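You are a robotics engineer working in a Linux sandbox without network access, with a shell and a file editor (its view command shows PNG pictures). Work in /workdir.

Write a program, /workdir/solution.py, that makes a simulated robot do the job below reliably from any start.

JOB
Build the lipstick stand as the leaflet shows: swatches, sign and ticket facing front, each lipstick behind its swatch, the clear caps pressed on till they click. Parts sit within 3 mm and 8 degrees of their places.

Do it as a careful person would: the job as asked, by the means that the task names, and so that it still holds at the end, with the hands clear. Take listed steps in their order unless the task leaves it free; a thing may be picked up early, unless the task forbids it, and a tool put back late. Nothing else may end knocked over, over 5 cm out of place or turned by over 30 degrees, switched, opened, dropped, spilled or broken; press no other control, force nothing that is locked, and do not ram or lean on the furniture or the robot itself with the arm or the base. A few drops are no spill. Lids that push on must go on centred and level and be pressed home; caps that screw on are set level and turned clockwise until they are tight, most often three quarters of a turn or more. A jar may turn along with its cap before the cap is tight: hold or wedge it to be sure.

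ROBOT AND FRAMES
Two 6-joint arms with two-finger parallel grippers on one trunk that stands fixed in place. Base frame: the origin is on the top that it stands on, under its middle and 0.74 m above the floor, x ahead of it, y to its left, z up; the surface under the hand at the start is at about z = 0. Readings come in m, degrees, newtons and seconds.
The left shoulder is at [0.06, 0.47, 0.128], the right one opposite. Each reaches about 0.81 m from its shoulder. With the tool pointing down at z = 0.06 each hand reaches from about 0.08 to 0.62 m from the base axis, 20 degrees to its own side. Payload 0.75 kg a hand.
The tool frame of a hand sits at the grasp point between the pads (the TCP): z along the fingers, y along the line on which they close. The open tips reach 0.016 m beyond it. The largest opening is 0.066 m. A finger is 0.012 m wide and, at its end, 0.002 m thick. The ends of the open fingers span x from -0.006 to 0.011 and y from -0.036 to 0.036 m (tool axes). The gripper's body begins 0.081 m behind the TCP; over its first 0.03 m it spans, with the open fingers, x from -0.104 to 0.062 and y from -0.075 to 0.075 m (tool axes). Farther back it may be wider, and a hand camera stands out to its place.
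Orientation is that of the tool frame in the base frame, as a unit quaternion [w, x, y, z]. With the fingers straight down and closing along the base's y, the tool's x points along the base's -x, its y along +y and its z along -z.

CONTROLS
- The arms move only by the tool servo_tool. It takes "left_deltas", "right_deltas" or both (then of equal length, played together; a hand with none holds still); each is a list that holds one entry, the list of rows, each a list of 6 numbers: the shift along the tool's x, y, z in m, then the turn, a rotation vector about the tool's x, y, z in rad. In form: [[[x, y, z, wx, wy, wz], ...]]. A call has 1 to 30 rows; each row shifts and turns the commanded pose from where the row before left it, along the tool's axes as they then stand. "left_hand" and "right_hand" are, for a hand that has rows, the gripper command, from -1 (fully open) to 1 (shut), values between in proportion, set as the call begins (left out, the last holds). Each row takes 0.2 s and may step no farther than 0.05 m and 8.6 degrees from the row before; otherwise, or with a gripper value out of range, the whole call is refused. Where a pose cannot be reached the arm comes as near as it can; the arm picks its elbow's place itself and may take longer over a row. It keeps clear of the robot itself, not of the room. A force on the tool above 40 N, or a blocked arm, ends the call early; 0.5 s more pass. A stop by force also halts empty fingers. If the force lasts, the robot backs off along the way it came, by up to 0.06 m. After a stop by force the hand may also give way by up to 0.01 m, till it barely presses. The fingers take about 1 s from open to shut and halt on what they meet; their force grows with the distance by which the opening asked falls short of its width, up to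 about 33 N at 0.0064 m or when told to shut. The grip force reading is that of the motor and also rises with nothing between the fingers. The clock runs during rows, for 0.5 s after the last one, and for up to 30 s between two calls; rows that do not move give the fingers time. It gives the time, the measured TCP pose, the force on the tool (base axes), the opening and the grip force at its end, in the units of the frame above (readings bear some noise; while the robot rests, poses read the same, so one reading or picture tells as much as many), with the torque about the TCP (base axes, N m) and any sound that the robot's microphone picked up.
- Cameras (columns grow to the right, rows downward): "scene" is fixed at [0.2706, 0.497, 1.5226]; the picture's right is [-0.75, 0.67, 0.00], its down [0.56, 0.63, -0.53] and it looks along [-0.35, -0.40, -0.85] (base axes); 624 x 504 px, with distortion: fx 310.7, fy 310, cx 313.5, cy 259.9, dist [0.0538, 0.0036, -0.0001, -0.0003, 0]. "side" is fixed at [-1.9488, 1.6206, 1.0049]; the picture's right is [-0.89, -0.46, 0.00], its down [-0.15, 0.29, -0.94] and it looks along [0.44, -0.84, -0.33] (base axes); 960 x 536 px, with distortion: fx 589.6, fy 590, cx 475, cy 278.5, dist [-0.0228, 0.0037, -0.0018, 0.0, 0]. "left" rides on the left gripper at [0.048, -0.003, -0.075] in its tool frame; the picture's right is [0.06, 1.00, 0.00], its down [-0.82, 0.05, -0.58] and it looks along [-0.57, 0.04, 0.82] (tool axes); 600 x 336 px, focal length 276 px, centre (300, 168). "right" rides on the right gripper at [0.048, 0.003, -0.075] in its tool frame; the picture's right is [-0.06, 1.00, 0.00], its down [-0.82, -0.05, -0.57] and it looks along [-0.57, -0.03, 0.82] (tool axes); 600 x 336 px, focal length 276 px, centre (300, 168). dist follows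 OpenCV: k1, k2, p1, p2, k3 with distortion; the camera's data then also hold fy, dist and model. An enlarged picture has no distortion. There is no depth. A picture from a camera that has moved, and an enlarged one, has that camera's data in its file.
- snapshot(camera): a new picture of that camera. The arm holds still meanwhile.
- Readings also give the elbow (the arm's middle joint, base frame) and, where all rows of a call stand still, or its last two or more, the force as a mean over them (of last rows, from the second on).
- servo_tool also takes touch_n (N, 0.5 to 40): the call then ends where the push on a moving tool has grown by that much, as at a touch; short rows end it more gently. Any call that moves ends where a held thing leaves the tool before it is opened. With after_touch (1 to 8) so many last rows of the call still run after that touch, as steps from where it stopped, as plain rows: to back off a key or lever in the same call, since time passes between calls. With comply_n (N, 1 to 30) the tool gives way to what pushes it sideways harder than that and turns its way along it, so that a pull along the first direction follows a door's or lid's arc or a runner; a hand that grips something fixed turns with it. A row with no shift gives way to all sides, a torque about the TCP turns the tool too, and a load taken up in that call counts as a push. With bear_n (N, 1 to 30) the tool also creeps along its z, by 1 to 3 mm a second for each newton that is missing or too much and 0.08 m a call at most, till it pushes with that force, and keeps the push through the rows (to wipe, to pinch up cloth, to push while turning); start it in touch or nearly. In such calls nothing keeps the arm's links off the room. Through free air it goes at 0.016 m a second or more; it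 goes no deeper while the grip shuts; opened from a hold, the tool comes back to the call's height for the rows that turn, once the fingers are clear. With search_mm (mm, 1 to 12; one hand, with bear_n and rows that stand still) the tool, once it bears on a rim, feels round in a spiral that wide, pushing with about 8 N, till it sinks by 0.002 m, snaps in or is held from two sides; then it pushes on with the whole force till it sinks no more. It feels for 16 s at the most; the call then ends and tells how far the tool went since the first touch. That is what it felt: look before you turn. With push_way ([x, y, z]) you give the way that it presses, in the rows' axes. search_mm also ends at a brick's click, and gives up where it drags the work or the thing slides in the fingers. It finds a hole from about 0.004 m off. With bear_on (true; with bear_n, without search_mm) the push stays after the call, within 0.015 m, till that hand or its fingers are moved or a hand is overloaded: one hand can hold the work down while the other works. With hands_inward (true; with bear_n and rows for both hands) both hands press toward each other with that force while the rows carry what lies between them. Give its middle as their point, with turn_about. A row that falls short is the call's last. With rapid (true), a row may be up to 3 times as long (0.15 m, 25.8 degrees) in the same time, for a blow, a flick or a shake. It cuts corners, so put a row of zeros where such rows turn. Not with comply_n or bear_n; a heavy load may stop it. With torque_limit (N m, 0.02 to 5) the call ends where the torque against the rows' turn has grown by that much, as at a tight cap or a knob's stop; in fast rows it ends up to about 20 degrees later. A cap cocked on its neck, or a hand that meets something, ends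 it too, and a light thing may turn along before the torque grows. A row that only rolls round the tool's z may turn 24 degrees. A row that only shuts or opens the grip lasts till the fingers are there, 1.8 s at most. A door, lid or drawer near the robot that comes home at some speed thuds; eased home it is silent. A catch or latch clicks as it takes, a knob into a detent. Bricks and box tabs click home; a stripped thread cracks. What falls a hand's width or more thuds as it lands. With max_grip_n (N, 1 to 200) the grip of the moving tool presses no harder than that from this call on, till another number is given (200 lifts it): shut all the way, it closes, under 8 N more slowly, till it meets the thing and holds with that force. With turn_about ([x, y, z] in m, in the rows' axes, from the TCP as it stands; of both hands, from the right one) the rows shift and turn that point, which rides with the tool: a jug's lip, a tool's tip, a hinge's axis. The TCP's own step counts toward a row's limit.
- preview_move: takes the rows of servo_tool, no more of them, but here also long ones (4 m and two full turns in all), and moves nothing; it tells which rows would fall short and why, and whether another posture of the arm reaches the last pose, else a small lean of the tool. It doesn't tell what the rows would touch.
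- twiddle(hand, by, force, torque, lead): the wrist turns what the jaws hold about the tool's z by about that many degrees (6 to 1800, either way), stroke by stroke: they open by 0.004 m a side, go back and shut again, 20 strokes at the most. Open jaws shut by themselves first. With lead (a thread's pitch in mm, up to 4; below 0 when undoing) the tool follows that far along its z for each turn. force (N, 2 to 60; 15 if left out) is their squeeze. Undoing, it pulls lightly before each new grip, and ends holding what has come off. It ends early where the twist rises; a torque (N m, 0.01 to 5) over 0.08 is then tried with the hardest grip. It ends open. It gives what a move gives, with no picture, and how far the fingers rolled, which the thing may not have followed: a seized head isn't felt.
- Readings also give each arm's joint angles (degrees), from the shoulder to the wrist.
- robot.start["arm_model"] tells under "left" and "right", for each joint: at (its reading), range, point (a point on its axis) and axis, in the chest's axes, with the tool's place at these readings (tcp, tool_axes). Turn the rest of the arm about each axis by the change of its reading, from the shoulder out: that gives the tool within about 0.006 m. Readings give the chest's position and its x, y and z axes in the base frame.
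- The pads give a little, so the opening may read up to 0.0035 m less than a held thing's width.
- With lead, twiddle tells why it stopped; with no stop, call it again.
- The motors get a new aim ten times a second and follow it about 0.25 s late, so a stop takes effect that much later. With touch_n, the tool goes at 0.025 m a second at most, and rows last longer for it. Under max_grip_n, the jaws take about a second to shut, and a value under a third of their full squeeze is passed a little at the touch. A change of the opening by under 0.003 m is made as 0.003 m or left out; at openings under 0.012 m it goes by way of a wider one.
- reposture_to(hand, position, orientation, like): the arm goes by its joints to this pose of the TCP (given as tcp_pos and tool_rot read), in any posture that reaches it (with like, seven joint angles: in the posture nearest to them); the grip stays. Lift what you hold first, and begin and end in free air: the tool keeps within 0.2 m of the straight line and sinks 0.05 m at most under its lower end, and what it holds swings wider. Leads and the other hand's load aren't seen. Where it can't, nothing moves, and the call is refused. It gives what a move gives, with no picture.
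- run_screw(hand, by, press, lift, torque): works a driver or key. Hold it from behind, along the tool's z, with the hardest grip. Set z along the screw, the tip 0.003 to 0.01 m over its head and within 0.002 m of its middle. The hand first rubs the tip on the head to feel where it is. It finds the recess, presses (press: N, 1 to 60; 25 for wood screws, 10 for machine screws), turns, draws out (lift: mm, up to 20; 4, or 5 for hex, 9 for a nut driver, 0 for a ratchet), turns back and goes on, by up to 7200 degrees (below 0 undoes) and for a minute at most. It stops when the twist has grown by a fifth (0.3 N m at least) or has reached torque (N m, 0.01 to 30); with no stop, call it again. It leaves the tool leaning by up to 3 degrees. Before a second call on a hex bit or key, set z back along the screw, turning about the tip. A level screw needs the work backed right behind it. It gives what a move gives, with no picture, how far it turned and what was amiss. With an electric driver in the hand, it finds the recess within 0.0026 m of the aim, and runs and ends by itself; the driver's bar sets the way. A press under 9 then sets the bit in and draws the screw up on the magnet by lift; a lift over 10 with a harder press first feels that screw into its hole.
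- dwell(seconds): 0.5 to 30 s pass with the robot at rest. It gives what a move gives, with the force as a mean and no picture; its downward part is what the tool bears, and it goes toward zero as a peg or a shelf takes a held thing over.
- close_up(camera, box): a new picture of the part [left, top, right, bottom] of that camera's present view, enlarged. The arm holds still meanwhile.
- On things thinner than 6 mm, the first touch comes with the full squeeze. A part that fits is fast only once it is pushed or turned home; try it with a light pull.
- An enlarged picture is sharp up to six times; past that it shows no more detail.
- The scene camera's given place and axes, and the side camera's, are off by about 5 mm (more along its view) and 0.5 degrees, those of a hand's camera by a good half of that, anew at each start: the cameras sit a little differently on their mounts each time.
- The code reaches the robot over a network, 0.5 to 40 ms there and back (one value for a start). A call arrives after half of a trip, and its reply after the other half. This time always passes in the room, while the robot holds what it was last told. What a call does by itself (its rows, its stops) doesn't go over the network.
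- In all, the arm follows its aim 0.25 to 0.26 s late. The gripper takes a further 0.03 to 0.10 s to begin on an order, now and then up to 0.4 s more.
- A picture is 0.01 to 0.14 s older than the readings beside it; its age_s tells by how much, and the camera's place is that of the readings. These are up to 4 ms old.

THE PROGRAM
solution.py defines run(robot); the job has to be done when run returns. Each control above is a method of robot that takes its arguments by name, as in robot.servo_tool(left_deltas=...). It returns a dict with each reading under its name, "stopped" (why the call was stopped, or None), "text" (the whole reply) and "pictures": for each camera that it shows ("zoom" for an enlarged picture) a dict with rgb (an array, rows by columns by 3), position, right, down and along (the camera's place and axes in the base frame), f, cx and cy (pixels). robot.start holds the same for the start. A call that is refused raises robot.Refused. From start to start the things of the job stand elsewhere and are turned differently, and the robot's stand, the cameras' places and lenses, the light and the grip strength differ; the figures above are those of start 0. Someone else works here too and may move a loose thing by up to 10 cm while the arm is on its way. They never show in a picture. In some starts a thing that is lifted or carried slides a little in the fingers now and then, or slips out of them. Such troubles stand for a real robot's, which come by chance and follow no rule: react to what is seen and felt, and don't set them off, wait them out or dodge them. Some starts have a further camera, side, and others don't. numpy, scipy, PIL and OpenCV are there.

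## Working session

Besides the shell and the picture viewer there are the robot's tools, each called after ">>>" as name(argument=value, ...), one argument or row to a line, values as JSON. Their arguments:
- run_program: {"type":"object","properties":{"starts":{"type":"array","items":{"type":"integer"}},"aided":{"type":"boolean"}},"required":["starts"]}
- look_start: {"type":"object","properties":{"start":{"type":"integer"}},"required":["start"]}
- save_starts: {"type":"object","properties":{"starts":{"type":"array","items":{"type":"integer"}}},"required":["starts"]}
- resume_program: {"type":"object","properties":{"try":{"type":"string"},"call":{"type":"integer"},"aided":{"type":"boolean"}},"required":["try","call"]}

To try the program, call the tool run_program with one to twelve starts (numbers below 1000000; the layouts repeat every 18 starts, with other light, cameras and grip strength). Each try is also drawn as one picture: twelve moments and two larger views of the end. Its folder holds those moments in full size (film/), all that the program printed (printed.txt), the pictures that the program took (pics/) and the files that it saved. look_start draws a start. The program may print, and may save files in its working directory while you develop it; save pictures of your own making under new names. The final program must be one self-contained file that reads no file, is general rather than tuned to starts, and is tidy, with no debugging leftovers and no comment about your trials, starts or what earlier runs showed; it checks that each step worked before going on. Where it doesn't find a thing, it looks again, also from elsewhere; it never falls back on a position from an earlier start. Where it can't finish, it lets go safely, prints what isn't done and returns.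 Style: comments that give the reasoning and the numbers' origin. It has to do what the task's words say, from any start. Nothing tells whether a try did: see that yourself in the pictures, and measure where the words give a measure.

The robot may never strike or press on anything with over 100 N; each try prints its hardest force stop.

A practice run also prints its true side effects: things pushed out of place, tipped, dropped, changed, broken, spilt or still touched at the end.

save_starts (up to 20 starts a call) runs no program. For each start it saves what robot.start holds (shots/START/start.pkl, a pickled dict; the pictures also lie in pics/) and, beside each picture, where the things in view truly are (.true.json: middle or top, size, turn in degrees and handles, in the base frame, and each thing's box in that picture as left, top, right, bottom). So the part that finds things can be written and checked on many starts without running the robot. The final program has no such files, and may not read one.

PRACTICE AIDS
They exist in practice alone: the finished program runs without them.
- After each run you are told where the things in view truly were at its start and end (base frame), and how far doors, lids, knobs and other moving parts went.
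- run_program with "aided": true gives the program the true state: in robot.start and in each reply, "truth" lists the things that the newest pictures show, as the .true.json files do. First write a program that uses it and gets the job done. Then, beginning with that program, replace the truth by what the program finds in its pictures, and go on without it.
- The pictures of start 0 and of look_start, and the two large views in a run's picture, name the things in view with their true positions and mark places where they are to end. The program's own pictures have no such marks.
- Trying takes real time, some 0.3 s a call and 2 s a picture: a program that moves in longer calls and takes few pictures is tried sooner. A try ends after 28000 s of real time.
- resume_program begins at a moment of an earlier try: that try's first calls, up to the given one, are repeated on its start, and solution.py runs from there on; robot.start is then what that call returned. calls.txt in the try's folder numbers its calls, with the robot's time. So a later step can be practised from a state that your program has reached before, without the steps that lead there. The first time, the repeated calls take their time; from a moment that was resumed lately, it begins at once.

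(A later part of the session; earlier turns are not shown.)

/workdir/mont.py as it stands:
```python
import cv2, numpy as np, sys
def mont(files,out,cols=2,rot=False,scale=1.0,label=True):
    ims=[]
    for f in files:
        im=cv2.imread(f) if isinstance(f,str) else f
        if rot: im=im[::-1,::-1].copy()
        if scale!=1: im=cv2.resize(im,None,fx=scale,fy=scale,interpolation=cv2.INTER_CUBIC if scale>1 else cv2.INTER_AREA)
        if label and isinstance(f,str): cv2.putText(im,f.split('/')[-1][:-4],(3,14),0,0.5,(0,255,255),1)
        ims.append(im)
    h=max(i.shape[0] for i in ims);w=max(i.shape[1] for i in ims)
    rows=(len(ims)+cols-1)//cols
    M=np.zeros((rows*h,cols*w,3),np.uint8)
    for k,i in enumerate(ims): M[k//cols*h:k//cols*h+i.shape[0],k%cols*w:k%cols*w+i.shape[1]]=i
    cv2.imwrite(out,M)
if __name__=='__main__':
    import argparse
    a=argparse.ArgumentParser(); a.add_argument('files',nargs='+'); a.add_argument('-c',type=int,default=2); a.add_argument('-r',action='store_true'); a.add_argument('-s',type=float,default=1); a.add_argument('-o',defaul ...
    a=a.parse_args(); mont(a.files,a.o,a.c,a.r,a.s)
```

View /workdir/tmp/m.png

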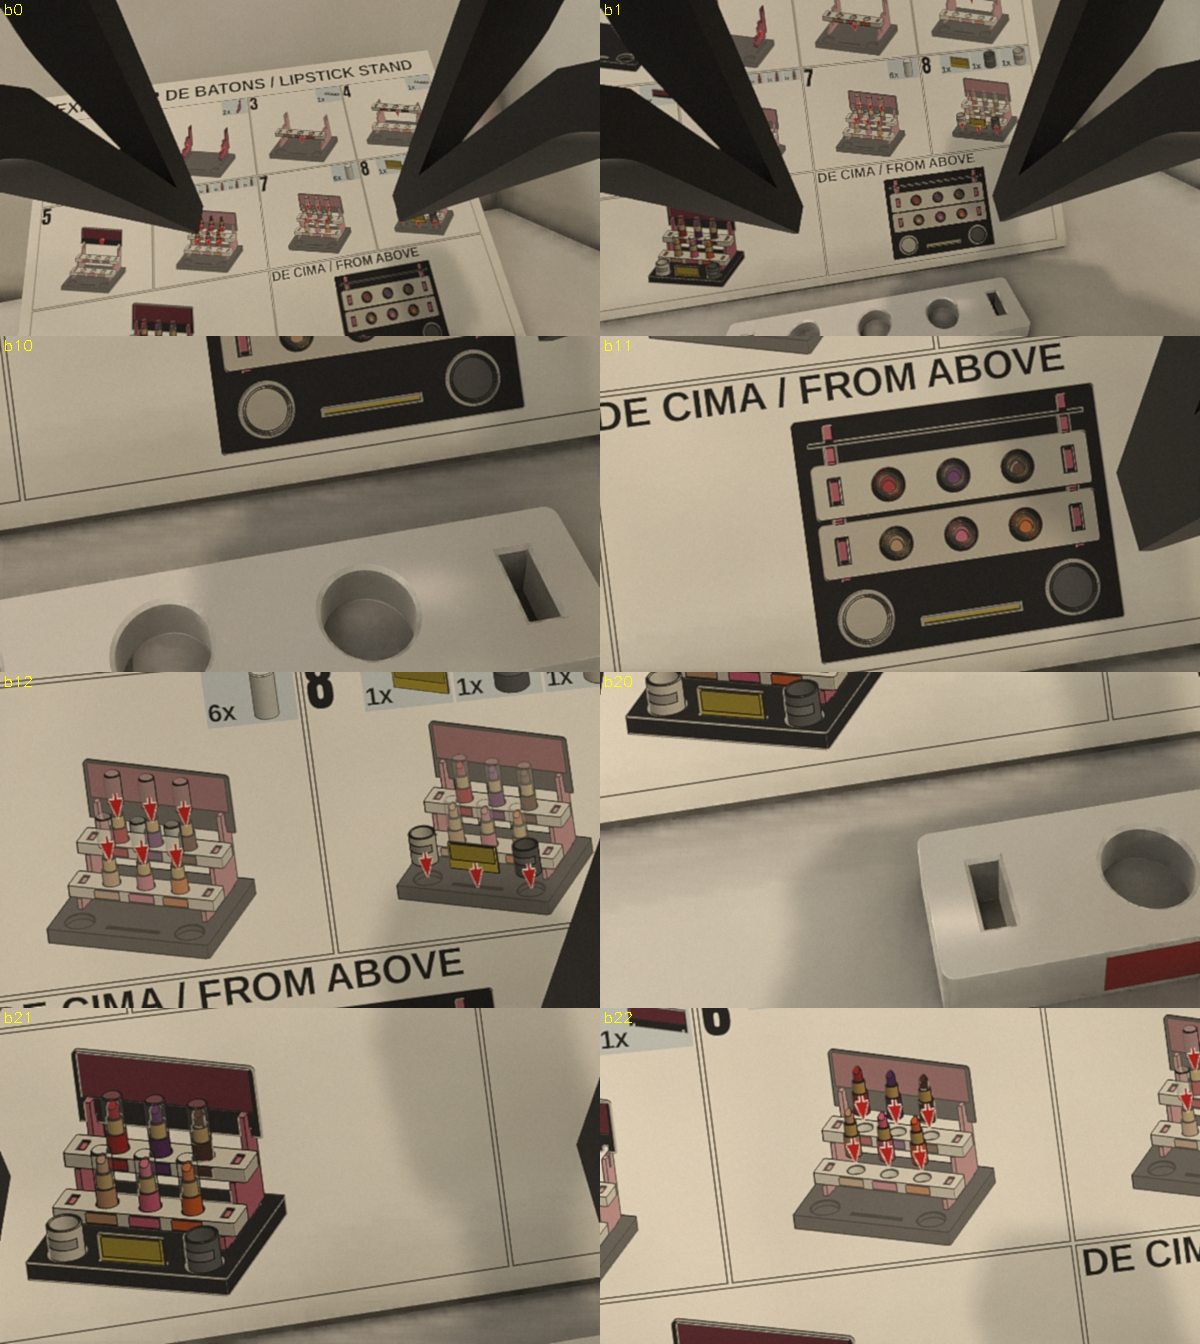

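View /workdir/tmp/m2.png

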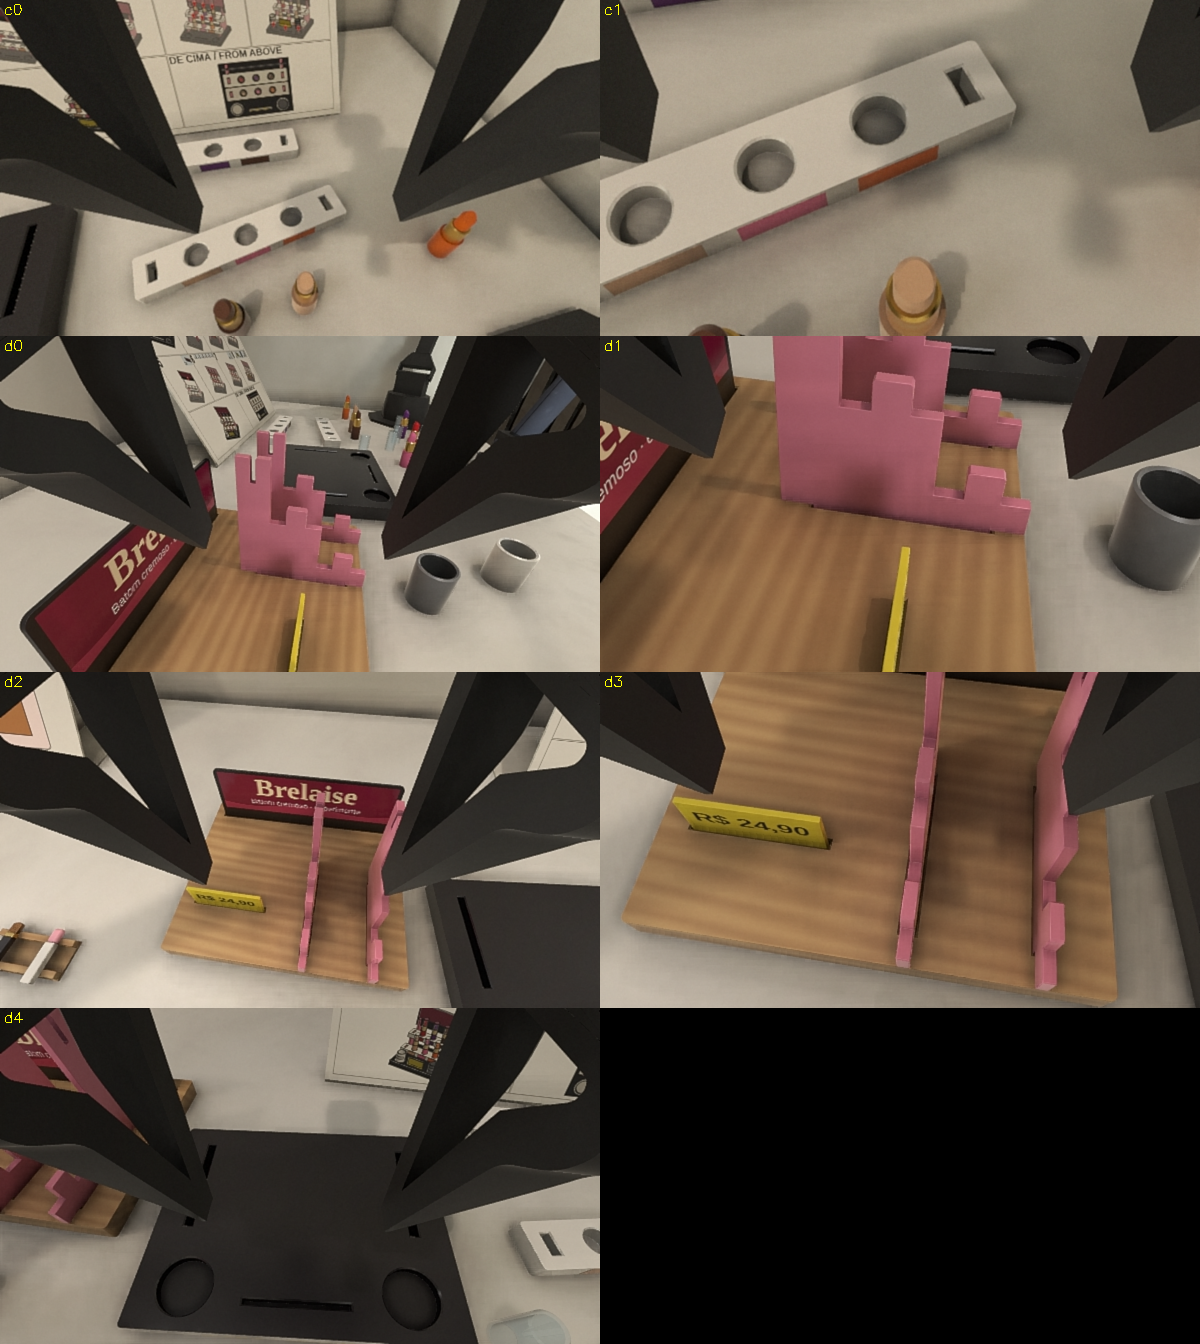

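```bash
cd /workdir; cat > tools.py <<'EOF'
import json,glob,pickle,numpy as np
def truth(s):
    th={}
    for f in sorted(glob.glob(f'/workdir/shots/{s}/pics/*.true.json')):
        for t in json.load(open(f))['things']:
            th[(t['name'],tuple(t['centre']))]=t
    return list(th.values())
EOF
python3 -c "
from tools import *
import cv2
from collections import defaultdict
D=defaultdict(list)
for s in range(18):
    for t in truth(s): D[t['name']].append(t['centre']+[t['yaw'],t['tilt']]+t['size'])
for k,v in D.items():
    v=np.array(v); print(k,len(v),v.min(0),v.max(0))
ims=[]
for s in range(18):
    T=truth(s); im=np.full((400,500,3),255,np.uint8)
    P=lambda x,y:(int(230-y*450),int(340-x*450))
    for y in(-.47,.47): cv2.circle(im,P(.06,y),int(.1*450),(0,0,0),1)
    cv2.circle(im,P(0,0),10,(0,0,0),1)
    for t in T:
        c=t['centre'];a=np.radians(t['yaw']);R=np.array([[np.cos(a),-np.sin(a)],[np.sin(a),np.cos(a)]])
        pts=[P(*(c[:2]+R@(np.array(q)*t['size'][:2])/2)) for q in[(1,1),(1,-1),(-1,-1),(-1,1)]]
        col=(255,0,0) if 'cap' in t['name'] else (0,0,255) if t['name'].endswith('lipstick') else (0,0,0)
        cv2.polylines(im,[np.array(pts)],True,col,1)
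    cv2.putText(im,str(s),(5,20),0,.7,(0,0,0)); ims.append(im[30:380,30:500])
    cv2.putText(ims[-1],str(s),(5,20),0,.7,(0,0,0))
ims+=[ims[0]*0]*2
cv2.imwrite('tmp/m.png',np.vstack([np.hstack(ims[i*4:i*4+4]) for i in range(5)]))
" | sed 's/  */ /g'
```

```text
lipstick stand plinth 18 [ 2.47e-01 -4.60e-02 1.10e-02 -1.09e+02 0.00e+00 2.20e-01 1.70e-01
 2.20e-02] [ 3.27e-01 3.50e-02 1.10e-02 -6.10e+01 0.00e+00 2.20e-01 1.70e-01
 2.20e-02]
stepped side panel 36 [ 2.91e-01 1.50e-01 6.60e-02 -9.00e+01 0.00e+00 6.00e-03 1.10e-01
 1.24e-01] [ 3.41e-01 2.60e-01 6.60e-02 -9.00e+01 0.00e+00 6.00e-03 1.10e-01
 1.24e-01]
pale swatch bar 18 [ 2.89e-01 -3.59e-01 8.00e-03 -1.04e+02 0.00e+00 2.00e-01 3.80e-02
 1.60e-02] [ 3.71e-01 -2.27e-01 8.00e-03 -7.60e+01 0.00e+00 2.00e-01 3.80e-02
 1.60e-02]
dark swatch bar 18 [ 4.06e-01 -3.64e-01 8.00e-03 -1.04e+02 0.00e+00 2.00e-01 3.80e-02
 1.60e-02] [ 4.57e-01 -2.05e-01 8.00e-03 -8.00e+01 0.00e+00 2.00e-01 3.80e-02
 1.60e-02]
header sign 18 [ 4.03e-01 2.30e-01 4.70e-02 -9.00e+01 2.00e+00 2.00e-01 3.00e-03
 8.50e-02] [ 4.53e-01 2.80e-01 4.70e-02 -9.00e+01 2.00e+00 2.00e-01 3.00e-03
 8.50e-02]
white swab cup 18 [ 8.70e-02 1.90e-02 2.10e-02 -1.24e+02 0.00e+00 3.60e-02 3.60e-02
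 4.20e-02] [ 2.45e-01 2.28e-01 2.10e-02 -5.80e+01 0.00e+00 3.60e-02 3.60e-02
 4.20e-02]
grey swab cup 18 [ 8.80e-02 1.15e-01 2.10e-02 -1.23e+02 0.00e+00 3.60e-02 3.60e-02
 4.20e-02] [ 2.58e-01 3.04e-01 2.10e-02 -5.30e+01 0.00e+00 3.60e-02 3.60e-02
 4.20e-02]
beige lipstick 18 [ 1.43e-01 -3.52e-01 3.40e-02 -1.24e+02 0.00e+00 2.10e-02 2.10e-02
 6.80e-02] [ 3.71e-01 -2.14e-01 3.40e-02 -5.50e+01 0.00e+00 2.10e-02 2.10e-02
 6.80e-02]
pink lipstick 18 [ 1.27e-01 -2.08e-01 3.40e-02 -1.23e+02 0.00e+00 2.10e-02 2.10e-02
 6.80e-02] [ 3.98e-01 -5.30e-02 3.40e-02 -5.30e+01 0.00e+00 2.10e-02 2.10e-02
 6.80e-02]
orange lipstick 18 [ 1.38e-01 -4.97e-01 3.40e-02 -1.28e+02 0.00e+00 2.10e-02 2.10e-02
 6.80e-02] [ 3.92e-01 -3.20e-01 3.40e-02 -5.70e+01 0.00e+00 2.10e-02 2.10e-02
 6.80e-02]
red lipstick 18 [ 1.00e-01 -2.62e-01 3.40e-02 -1.25e+02 0.00e+00 2.10e-02 2.10e-02
 6.80e-02] [ 3.93e-01 -1.40e-01 3.40e-02 -6.20e+01 0.00e+00 2.10e-02 2.10e-02
 6.80e-02]
purple lipstick 18 [ 9.70e-02 -4.35e-01 3.40e-02 -1.26e+02 0.00e+00 2.10e-02 2.10e-02
 6.80e-02] [ 3.79e-01 -2.84e-01 3.40e-02 -5.50e+01 0.00e+00 2.10e-02 2.10e-02
 6.80e-02]
brown lipstick 18 [ 1.54e-01 -3.43e-01 3.40e-02 -1.23e+02 0.00e+00 2.10e-02 2.10e-02
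 6.80e-02] [ 2.88e-01 -1.88e-01 3.40e-02 -7.30e+01 0.00e+00 2.10e-02 2.10e-02
 6.80e-02]
lipstick stand leaflet 2 [ 0.551 -0.346 0.133 -94. 0. 0.42 0.193 0.265] [ 0.595 -0.194 0.133 -92. 0. 0.42 0.193 0.265]
price ticket 17 [ 3.36e-01 2.90e-01 2.80e-02 -9.00e+01 0.00e+00 7.00e-02 3.00e-03
 4.00e-02] [ 3.36e-01 3.40e-01 2.80e-02 -9.00e+01 0.00e+00 7.00e-02 3.00e-03
 4.00e-02]
lipstick cap 13 [ 8.30e-02 -4.16e-01 2.20e-02 -1.26e+02 0.00e+00 2.10e-02 2.10e-02
 4.30e-02] [ 3.41e-01 -1.60e-02 2.20e-02 -6.30e+01 0.00e+00 2.10e-02 2.10e-02
 4.30e-02]
sponge applicator 2 [ 2.66e-01 4.48e-01 1.30e-02 -9.00e+01 0.00e+00 1.00e-02 4.80e-02
 6.00e-03] [ 2.66e-01 4.48e-01 1.30e-02 -9.00e+01 0.00e+00 1.00e-02 4.80e-02
 6.00e-03]
eye brush 1 [ 2.66e-01 4.92e-01 1.30e-02 -9.00e+01 0.00e+00 1.00e-02 4.80e-02
 6.00e-03] [ 2.66e-01 4.92e-01 1.30e-02 -9.00e+01 0.00e+00 1.00e-02 4.80e-02
 6.00e-03]
```

View /workdir/tmp/m.png

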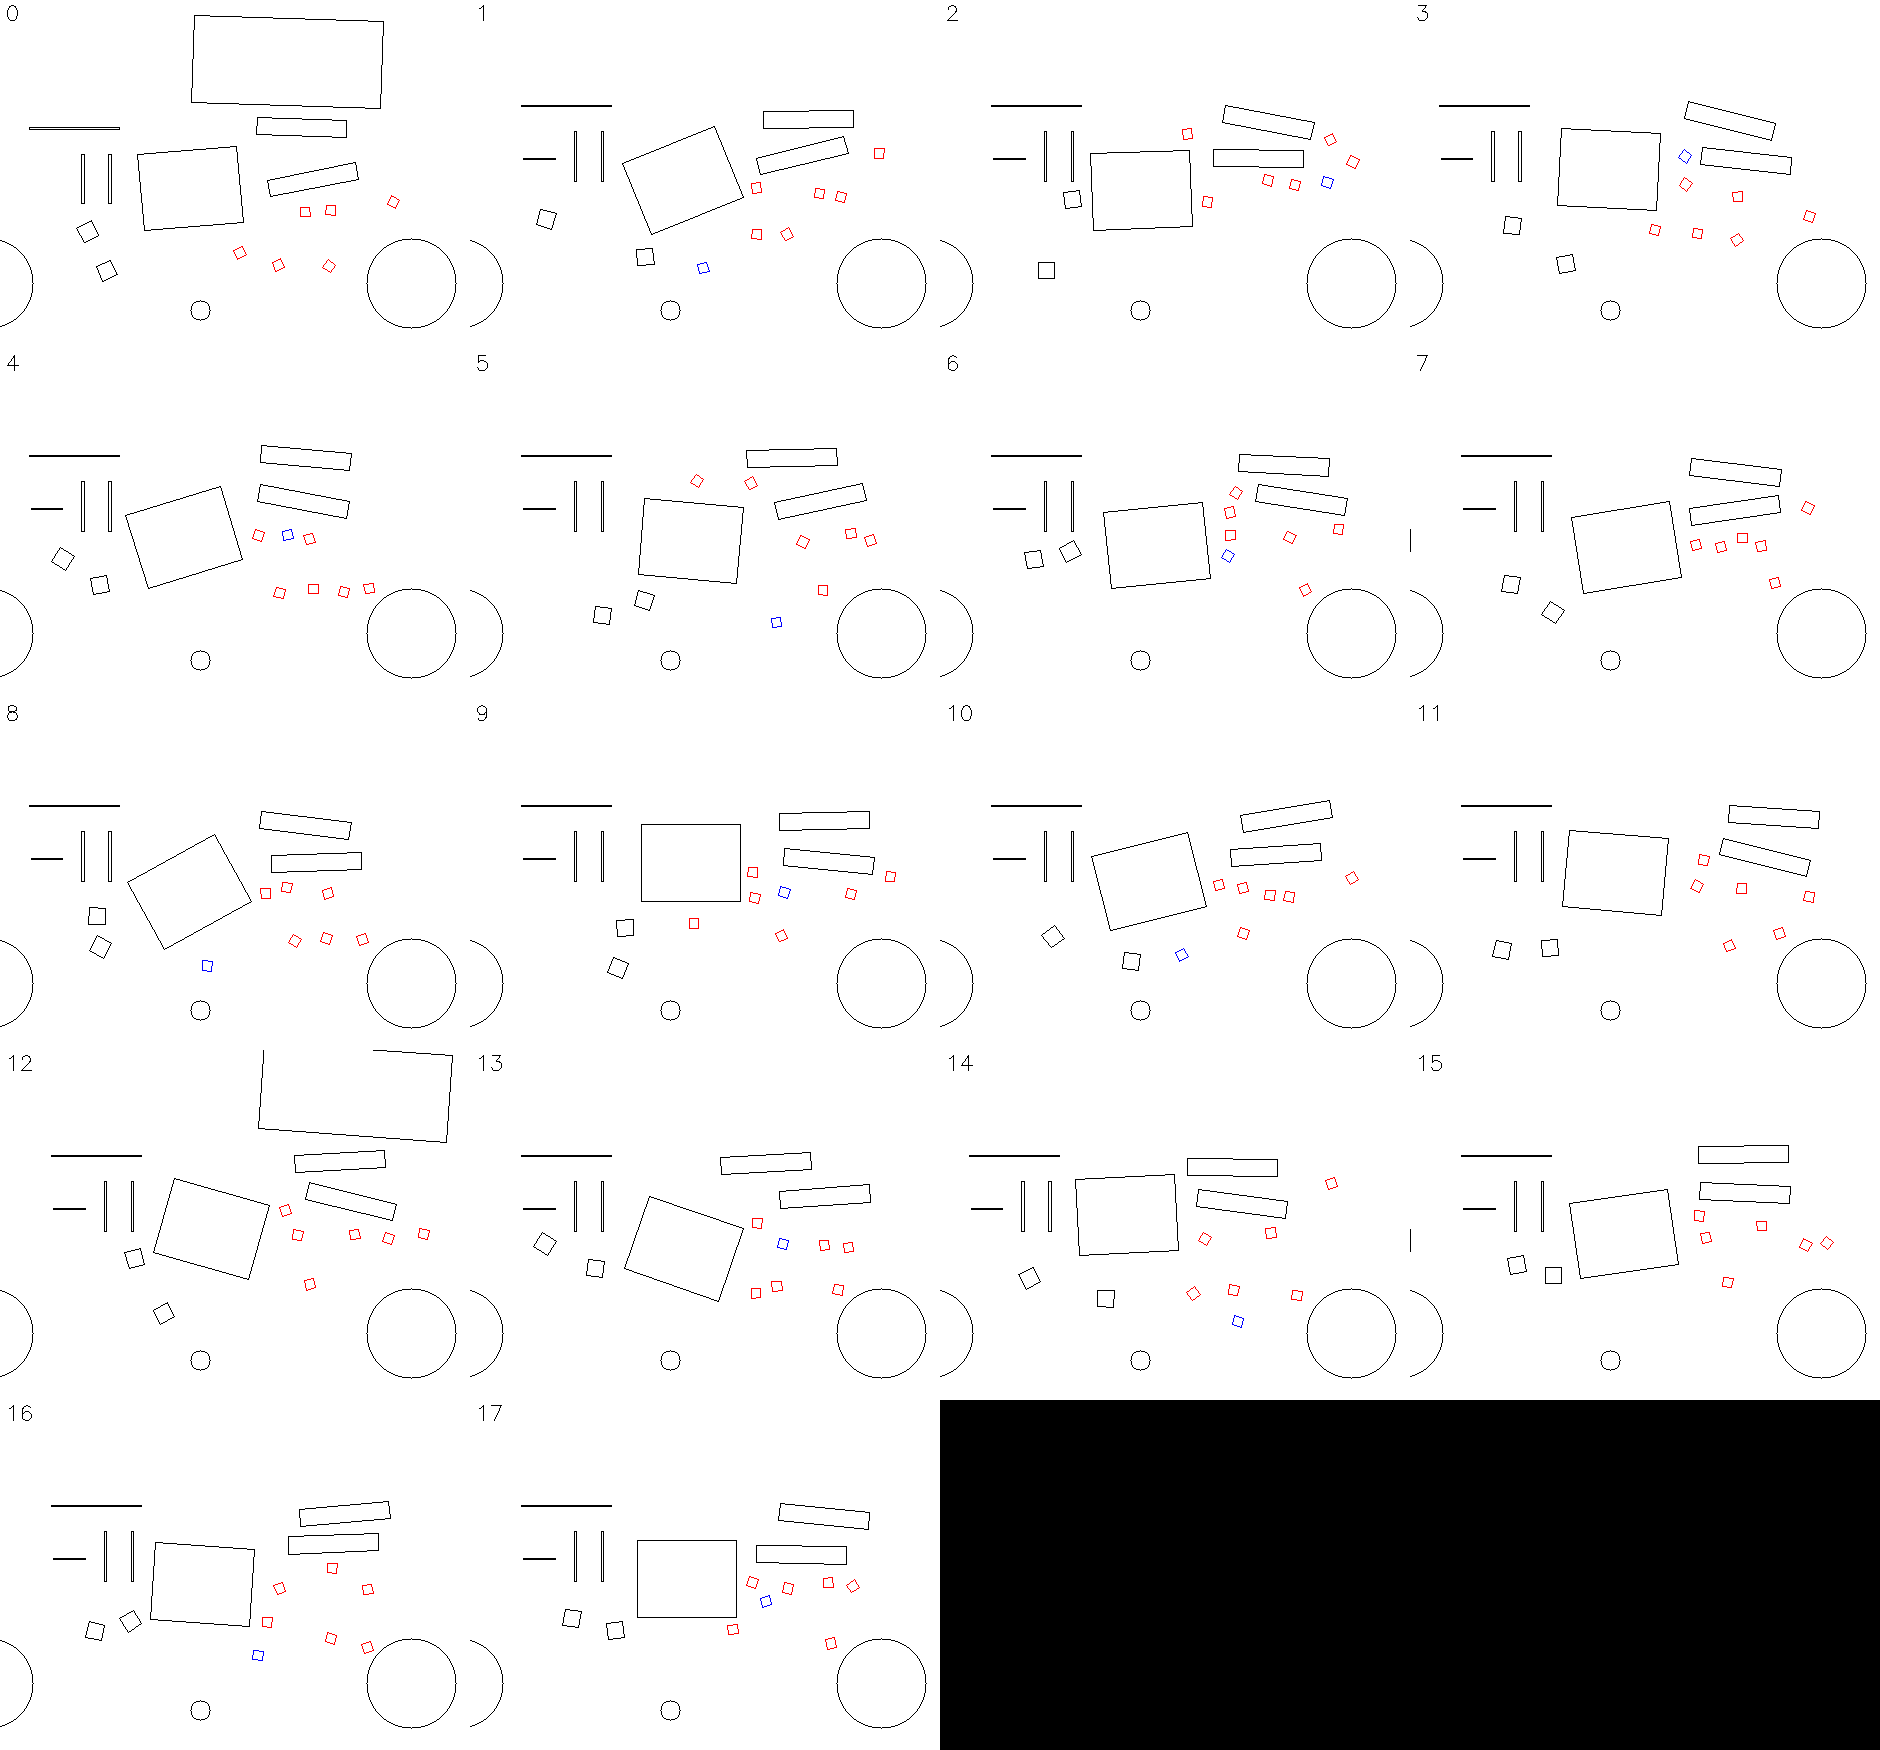

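```bash
cd /workdir; cat runs/003_start0/pics/006_right.json; echo; cat runs/003_start0/pics/007_zoom.json; echo; cat runs/003_start0/pics/010_zoom.json; echo; python3 - <<'EOF'
import cv2,numpy as np
from mont import mont
ims=[cv2.resize(cv2.imread(f'shots/{s}/pics/000_side.png'),None,fx=.65,fy=.65,interpolation=cv2.INTER_AREA) for s in (1,2,3,4,5,6)]
mont(ims,'tmp/m.png',2)
EOF
```

```text
{"position": [0.2462, -0.1932, 0.3212], "right": [0.0485, 0.9985, 0.025], "down": [0.264, -0.0369, 0.9638], "along": [0.9633, -0.0402, -0.2655], "f": 275.5, "cx": 300.0, "cy": 168.0, "age_s": 0.035}
{"position": [0.2463, -0.1933, 0.3211], "right": [0.0485, 0.9985, 0.0245], "down": [0.2635, -0.0364, 0.964], "along": [0.9635, -0.0404, -0.2649], "f": 550.9, "cx": 300.0, "cy": 336.0, "age_s": 0.032}
{"position": [0.275, -0.2017, 0.3978], "right": [0.0455, 0.9978, 0.0467], "down": [0.3258, -0.0589, 0.9436], "along": [0.9444, -0.0276, -0.3277], "f": 1101.9, "cx": 600.0, "cy": 672.0, "age_s": 0.021}
```

View /workdir/tmp/m.png

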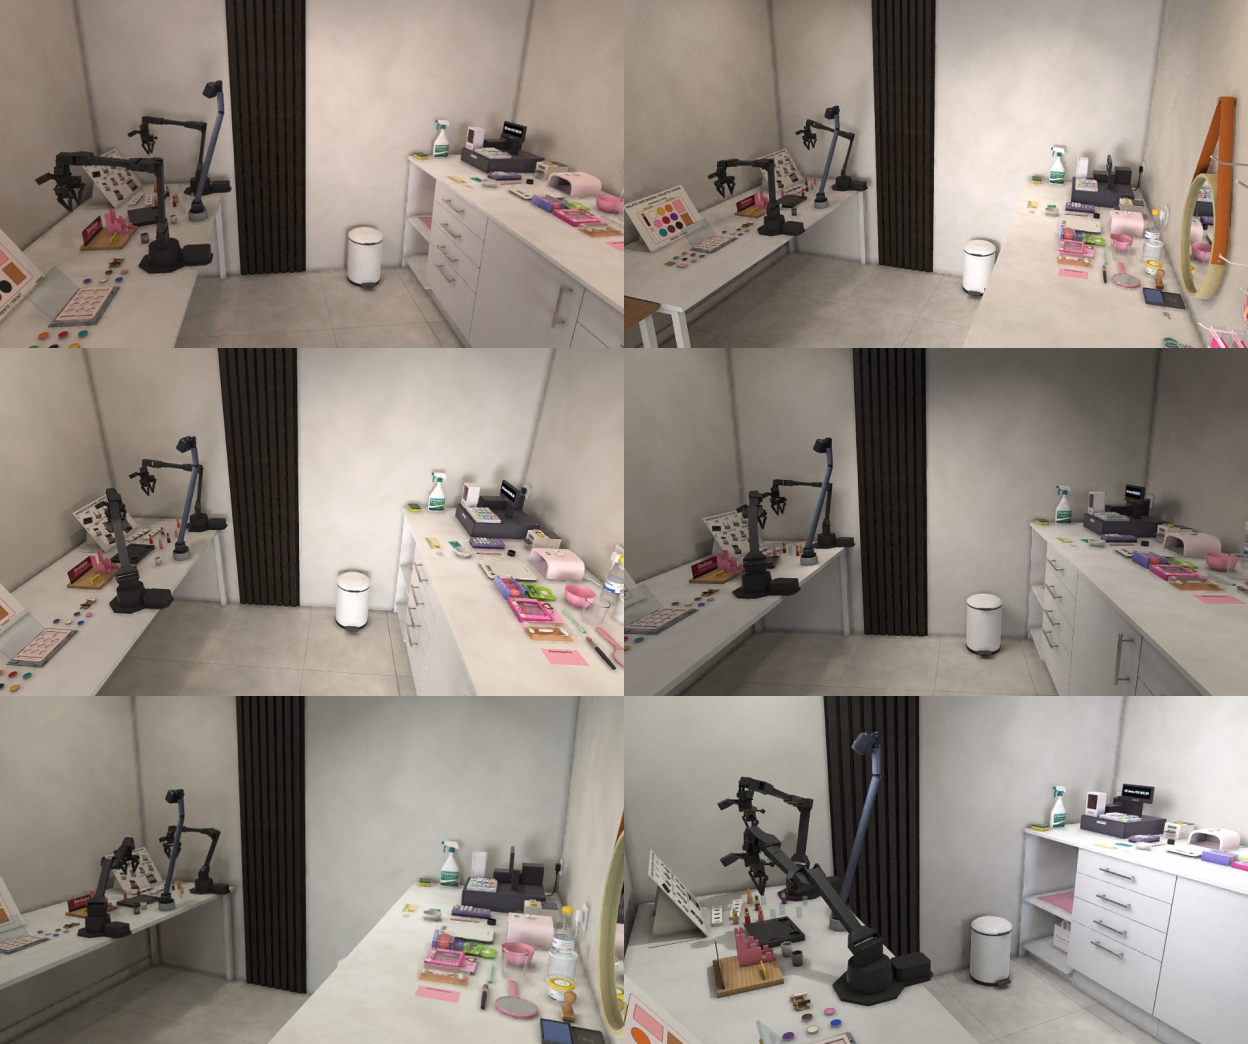

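```bash
cd /workdir
cat > kin.py <<'EOF'
import numpy as np
from scipy.spatial.transform import Rotation as Rot
def rv2R(v): return Rot.from_rotvec(v).as_matrix()
def R2rv(R): return Rot.from_matrix(R).as_rotvec()
def q2R(q): return Rot.from_quat([q[1],q[2],q[3],q[0]]).as_matrix()
def Rx(d): return rv2R([np.radians(d),0,0])
def Ry(d): return rv2R([0,np.radians(d),0])
def Rz(d): return rv2R([0,0,np.radians(d)])
DOWN=np.diag([-1.,1,-1])
def T(R=np.eye(3),p=(0,0,0)):
    M=np.eye(4);M[:3,:3]=R;M[:3,3]=p;return M
inv=np.linalg.inv
SH={'left':np.array([.06,.47,.1279]),'right':np.array([.06,-.47,.1279])}
# canonical joints (deg): waist about +z, shoulder, elbow, roll, wrist pitch, wrist roll
def fk(h,q):
    R=Rz(q[0])@Ry(q[1]); e=SH[h]+R@[.06,0,.3]
    R=R@Ry(q[2]); w=e+R@[0,0,.3]
    R=R@Rz(q[3])@Ry(q[4])@Rz(q[5])
    return T(R,w+R@[0,0,.1997])
def ik(h,M):
    w=M[:3,3]-M[:3,2]*.1997-SH[h]
    a=np.degrees(np.arctan2(w[1],w[0])); r=np.hypot(w[0],w[1]); d=np.hypot(r,w[2]); L=np.hypot(.06,.3)
    c=(d*d-L*L-.09)/(2*L*.3)
    b=np.arccos(np.clip(c,-1,1)); off=np.arctan2(.06,.3)
    s=np.arctan2(r,w[2])-np.arctan2(.3*np.sin(b),L+.3*np.cos(b))-off
    q1,q2=np.degrees(s),np.degrees(b+off)
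    W=(Rz(a)@Ry(q1+q2)).T@M[:3,:3]
    e=Rot.from_matrix(W).as_euler('ZYZ',degrees=True)
    return np.array([a,q1,q2,*e])
def canon(h,j):
    j=np.array(j)[[0,1,3,4,5,6]]
    return j*([-1,1,1,-1,1,-1] if h=='left' else 1)
EOF
python3 -c "
from kin import *
import pickle
for s in (0,1,2):
  d=pickle.load(open(f'shots/{s}/start.pkl','rb'))
  for h in SH:
    M=T(q2R(d[h+'_tool_rot']),d[h+'_tcp_pos']); print(ik(h,M).round(2),d['arm_model'][h]['at'],(fk(h,canon(h,d['arm_model'][h]['at']))[:3,3]-M[:3,3]).round(4))
    p=d['pictures'][h]; C=T(np.array([p['right'],p['down'],p['along']]).T,p['position']); print((inv(fk(h,canon(h,d['arm_model'][h]['at'])))@C)[:3].round(4).tolist())
"
cat > explore.py <<'EOF'
import pickle
class Rig:
    def __init__(s,robot):
        s.robot=robot; s.r=robot.start; s.cmd={h:s.meas(h) for h in SH}; s.log=[]
    def meas(s,h): return T(q2R(s.r[h+'_tool_rot']),s.r[h+'_tcp_pos'])
    def rec(s,kind,**k):
        s.log.append(dict(kind=kind,r={a:b for a,b in s.r.items() if a not in('pictures','arm_model')},cmd={h:s.cmd[h].copy() for h in SH},**k))
    def goto(s,h,M,still=0,step=.03,**kw):
        M0=s.cmd[h]; rv=R2rv(M0[:3,:3].T@M[:3,:3]); dp=M[:3,3]-M0[:3,3]
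        n=int(max(1,np.ceil(np.linalg.norm(dp)/step),np.ceil(np.degrees(np.linalg.norm(rv))/7)))
        rows=[];Rc=M0[:3,:3]
        for i in range(n):
            rows.append([float(x) for x in list(Rc.T@dp/n)+list(rv/n)]); Rc=Rc@rv2R(rv/n)
        rows+=[[0.]*6]*still
        s.r=s.robot.servo_tool(**{h+'_deltas':[rows]},**kw); s.cmd[h]=M.copy()
        if s.r['stopped']: print('STOP',s.r['stopped']); s.cmd[h]=s.meas(h)
        s.rec('move',h=h)
    def snap(s,h,box=None,name=''):
        r=s.robot.snapshot(camera=h) if box is None else s.robot.close_up(camera=h,box=box)
        p=dict(list(r['pictures'].values())[0]); s.rec('pic',h=h,pic=p,name=name); return p
    def dump(s): pickle.dump(s.log,open('log.pkl','wb'))
def aim(h,tgt,dist,yaw,pitch,roll=0,up=12):
    R=Rz(yaw)@Ry(pitch)@Rx(roll)@DOWN
    a=np.radians(35-up); d=R@[-np.sin(a),0,np.cos(a)]
    return T(R,np.array(tgt)-d*dist-R@[.048,0,-.075])
def okq(h,M):
    q=ik(h,M)
    return np.linalg.norm(fk(h,q)[:3,3]-M[:3,3])<1e-4 and q[2]>28 and q[4]<120 and abs(q[5])<165 and q[1]>-12 and abs(q[3])<80
EOF
cat > t1.py <<'EOF'
def run(robot):
    g=Rig(robot); rng=np.random.default_rng(1)
    print(robot.preview_move(left_deltas=[[[0,0,0.5,0,0,0]]])['text'])
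    pl=[t for t in robot.start['truth'] if 'plinth' in t['name']][0]
    c=np.array(pl['centre'])
    park={'left':T(DOWN,[.3,.35,.28]),'right':T(DOWN,[.33,-.33,.28])}
    for h in SH: g.goto(h,park[h],**{h+'_hand':-1})
    for h in SH:
        n=0
        while n<22:
            sg=1 if h=='left' else -1
            M=aim(h,c+[0,0,.011],rng.uniform(.27,.40),rng.uniform(-95,25)*sg,rng.uniform(-30,20),rng.uniform(-15,15),up=rng.uniform(6,14))
            if not okq(h,M) or M[2,3]<.19 or M[0,3]<.14: continue
            g.goto(h,M,still=2); g.snap(h); n+=1
            if n in (5,):
                for d in ([.001,0,0],)*6+([-.001,0,0],)*8+([0,.001,0],)*6+([0,-.001,0],)*8+([0,0,.001],)*6+([0,0,-.001],)*8:
                    g.goto(h,T(p=np.array(d)*1.5)@g.cmd[h])
                g.snap(h)
                g.r=robot.dwell(seconds=3); g.rec('dwell',h=h)
        g.goto(h,park[h])
    g.dump()
EOF
cat kin.py explore.py t1.py > solution.py
```

```text
[-6.4420e+01  4.5190e+01  2.1820e+01  1.0000e-01  1.1397e+02 -6.4040e+01] [64.39, 45.55, 0.0, 21.21, -0.02, 114.28, 64.08] [ 0.0002 -0.0003 -0.0004]
[[0.0609, -0.8158, -0.5752, 0.0481], [0.9981, 0.0503, 0.0344, -0.003], [0.0009, -0.5762, 0.8173, -0.0745]]
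[ 3.7360e+01 -5.4900e+00  8.1050e+01 -2.0000e-02  1.0518e+02  3.7240e+01] [37.34, -5.36, 0.0, 80.92, 0.01, 105.28, 37.17] [ 0.0002  0.0002 -0.0001]
[[-0.06, -0.8159, -0.5749, 0.0474], [0.9982, -0.0487, -0.035, 0.0028], [0.0006, -0.5761, 0.8174, -0.0758]]
[ 0.1  -3.57 86.2   0.   98.07  0.1 ] [-0.13, -3.42, 0.0, 86.02, 0.04, 98.18, -0.15] [0.0005 0.     0.    ]
[[0.061, -0.8168, -0.5735, 0.0484], [0.9982, 0.0511, 0.0334, -0.0033], [0.002, -0.5745, 0.8184, -0.0743]]
[  3.05 -11.63  93.71  -0.19  98.73   2.9 ] [3.02, -11.56, 0.0, 93.62, -0.15, 98.79, 2.89] [0.0002 0.     0.0001]
[[-0.0605, -0.8171, -0.5734, 0.0475], [0.9982, -0.0482, -0.0366, 0.0032], [0.0024, -0.5746, 0.8185, -0.0758]]
[ 0.14 -3.92 99.37  0.12 85.35  0.13] [-0.16, -3.82, 0.0, 99.28, -0.07, 85.4, -0.2] [ 0.0003 -0.     -0.0001]
[[0.0605, -0.8167, -0.5739, 0.0484], [0.9982, 0.0497, 0.0346, -0.0031], [0.0003, -0.575, 0.8182, -0.0742]]
[ 25.33 -17.53  86.83  -0.18 111.41  25.27] [25.24, -17.45, 0.0, 86.71, -0.05, 111.52, 25.17] [0.0001 0.0001 0.0002]
[[-0.0611, -0.8166, -0.5739, 0.0474], [0.9982, -0.0498, -0.0353, 0.0032], [0.0003, -0.5751, 0.8181, -0.0759]]
```

>>> run_program(
  starts=[0,1],
  aided=true,
)

```text
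start 0: the program ran to its end; ended at 177 s after 181 calls; force stops 0; side effects: none; picture: runs/005_start0/film.png
truly, at the start (base frame, m): lipstick stand plinth middle [0.27, 0.021, 0.011], turned -85.0 degrees; stepped side panel middle [0.291, 0.26, 0.066], turned -90.0 degrees; stepped side panel middle [0.291, 0.2, 0.066], turned -90.0 degrees; pale swatch bar middle [0.289, -0.251, 0.008], turned -79.0 degrees; dark swatch bar middle [0.406, -0.226, 0.008], turned -92.0 degrees; header sign middle [0.403, 0.28, 0.047], turned -90.0 degrees; white swab cup middle [0.087, 0.207, 0.021], turned -65.0 degrees; grey swab cup middle [0.174, 0.249, 0.021], turned -62.0 degrees; beige lipstick middle [0.222, -0.291, 0.034], turned -93.0 degrees; pink lipstick middle [0.127, -0.089, 0.034], turned -63.0 degrees; orange lipstick middle [0.239, -0.43, 0.034], turned -120.0 degrees; red lipstick middle [0.1, -0.174, 0.034], turned -66.0 degrees; purple lipstick middle [0.097, -0.287, 0.034], turned -126.0 degrees; brown lipstick middle [0.218, -0.234, 0.034], turned -88.0 degrees; lipstick stand leaflet middle [0.551, -0.194, 0.133], turned -92.0 degrees
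truly, at the end (base frame, m): lipstick stand plinth middle [0.27, 0.021, 0.011], turned -85.0 degrees; stepped side panel middle [0.291, 0.26, 0.066], turned -90.0 degrees; stepped side panel middle [0.291, 0.2, 0.066], turned -90.0 degrees; pale swatch bar middle [0.289, -0.251, 0.008], turned -79.0 degrees; dark swatch bar middle [0.406, -0.226, 0.008], turned -92.0 degrees; header sign middle [0.403, 0.28, 0.047], turned -90.0 degrees; white swab cup middle [0.087, 0.207, 0.021], turned -65.0 degrees; grey swab cup middle [0.174, 0.249, 0.021], turned -62.0 degrees; beige lipstick middle [0.222, -0.291, 0.034], turned -93.0 degrees; pink lipstick middle [0.127, -0.089, 0.034], turned -63.0 degrees; orange lipstick middle [0.239, -0.43, 0.034], turned -120.0 degrees; red lipstick middle [0.1, -0.174, 0.034], turned -66.0 degrees; purple lipstick middle [0.097, -0.287, 0.034], turned -126.0 degrees; brown lipstick middle [0.218, -0.234, 0.034], turned -88.0 degrees; lipstick cap middle [0.207, -0.125, 0.022], turned -90.0 degrees; lipstick cap middle [0.022, -0.151, 0.022], turned -58.0 degrees
left hand would fall short: row 1 (row 1: joint 2 at its end (1 is at the shoulder); short by 0.051 m and 0.0 degrees; no clear posture reaches the last pose from here)

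start 1: the program ran to its end; ended at 186 s after 181 calls; force stops 0; side effects: none; picture: runs/005_start1/film.png
truly, at the start (base frame, m): lipstick stand plinth middle [0.287, -0.029, 0.011], turned -68.0 degrees; stepped side panel middle [0.341, 0.21, 0.066], turned -90.0 degrees; stepped side panel middle [0.341, 0.15, 0.066], turned -90.0 degrees; pale swatch bar middle [0.343, -0.294, 0.008], turned -76.0 degrees; dark swatch bar middle [0.423, -0.308, 0.008], turned -89.0 degrees; header sign middle [0.453, 0.23, 0.047], turned -90.0 degrees; price ticket middle [0.336, 0.29, 0.028], turned -90.0 degrees; white swab cup middle [0.118, 0.055, 0.021], turned -85.0 degrees; grey swab cup middle [0.202, 0.275, 0.021], turned -106.0 degrees; beige lipstick middle [0.168, -0.26, 0.034], turned -60.0 degrees; pink lipstick middle [0.271, -0.192, 0.034], turned -83.0 degrees; orange lipstick middle [0.348, -0.465, 0.034], turned -91.0 degrees; red lipstick middle [0.168, -0.193, 0.034], turned -93.0 degrees; purple lipstick middle [0.251, -0.38, 0.034], turned -102.0 degrees; brown lipstick middle [0.259, -0.332, 0.034], turned -95.0 degrees; lipstick cap middle [0.093, -0.074, 0.022], turned -75.0 degrees
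truly, at the end (base frame, m): lipstick stand plinth middle [0.287, -0.029, 0.011], turned -68.0 degrees; stepped side panel middle [0.341, 0.21, 0.066], turned -90.0 degrees; stepped side panel middle [0.341, 0.15, 0.066], turned -90.0 degrees; pale swatch bar middle [0.343, -0.294, 0.008], turned -76.0 degrees; dark swatch bar middle [0.423, -0.308, 0.008], turned -89.0 degrees; header sign middle [0.453, 0.23, 0.047], turned -90.0 degrees; price ticket middle [0.336, 0.29, 0.028], turned -90.0 degrees; white swab cup middle [0.118, 0.055, 0.021], turned -85.0 degrees; grey swab cup middle [0.202, 0.275, 0.021], turned -106.0 degrees; beige lipstick middle [0.168, -0.26, 0.034], turned -60.0 degrees; pink lipstick middle [0.271, -0.192, 0.034], turned -83.0 degrees; orange lipstick middle [0.348, -0.465, 0.034], turned -91.0 degrees; red lipstick middle [0.168, -0.193, 0.034], turned -93.0 degrees; purple lipstick middle [0.251, -0.38, 0.034], turned -102.0 degrees; brown lipstick middle [0.259, -0.332, 0.034], turned -95.0 degrees; lipstick cap middle [0.093, -0.074, 0.022], turned -75.0 degrees
every row is in reach
```

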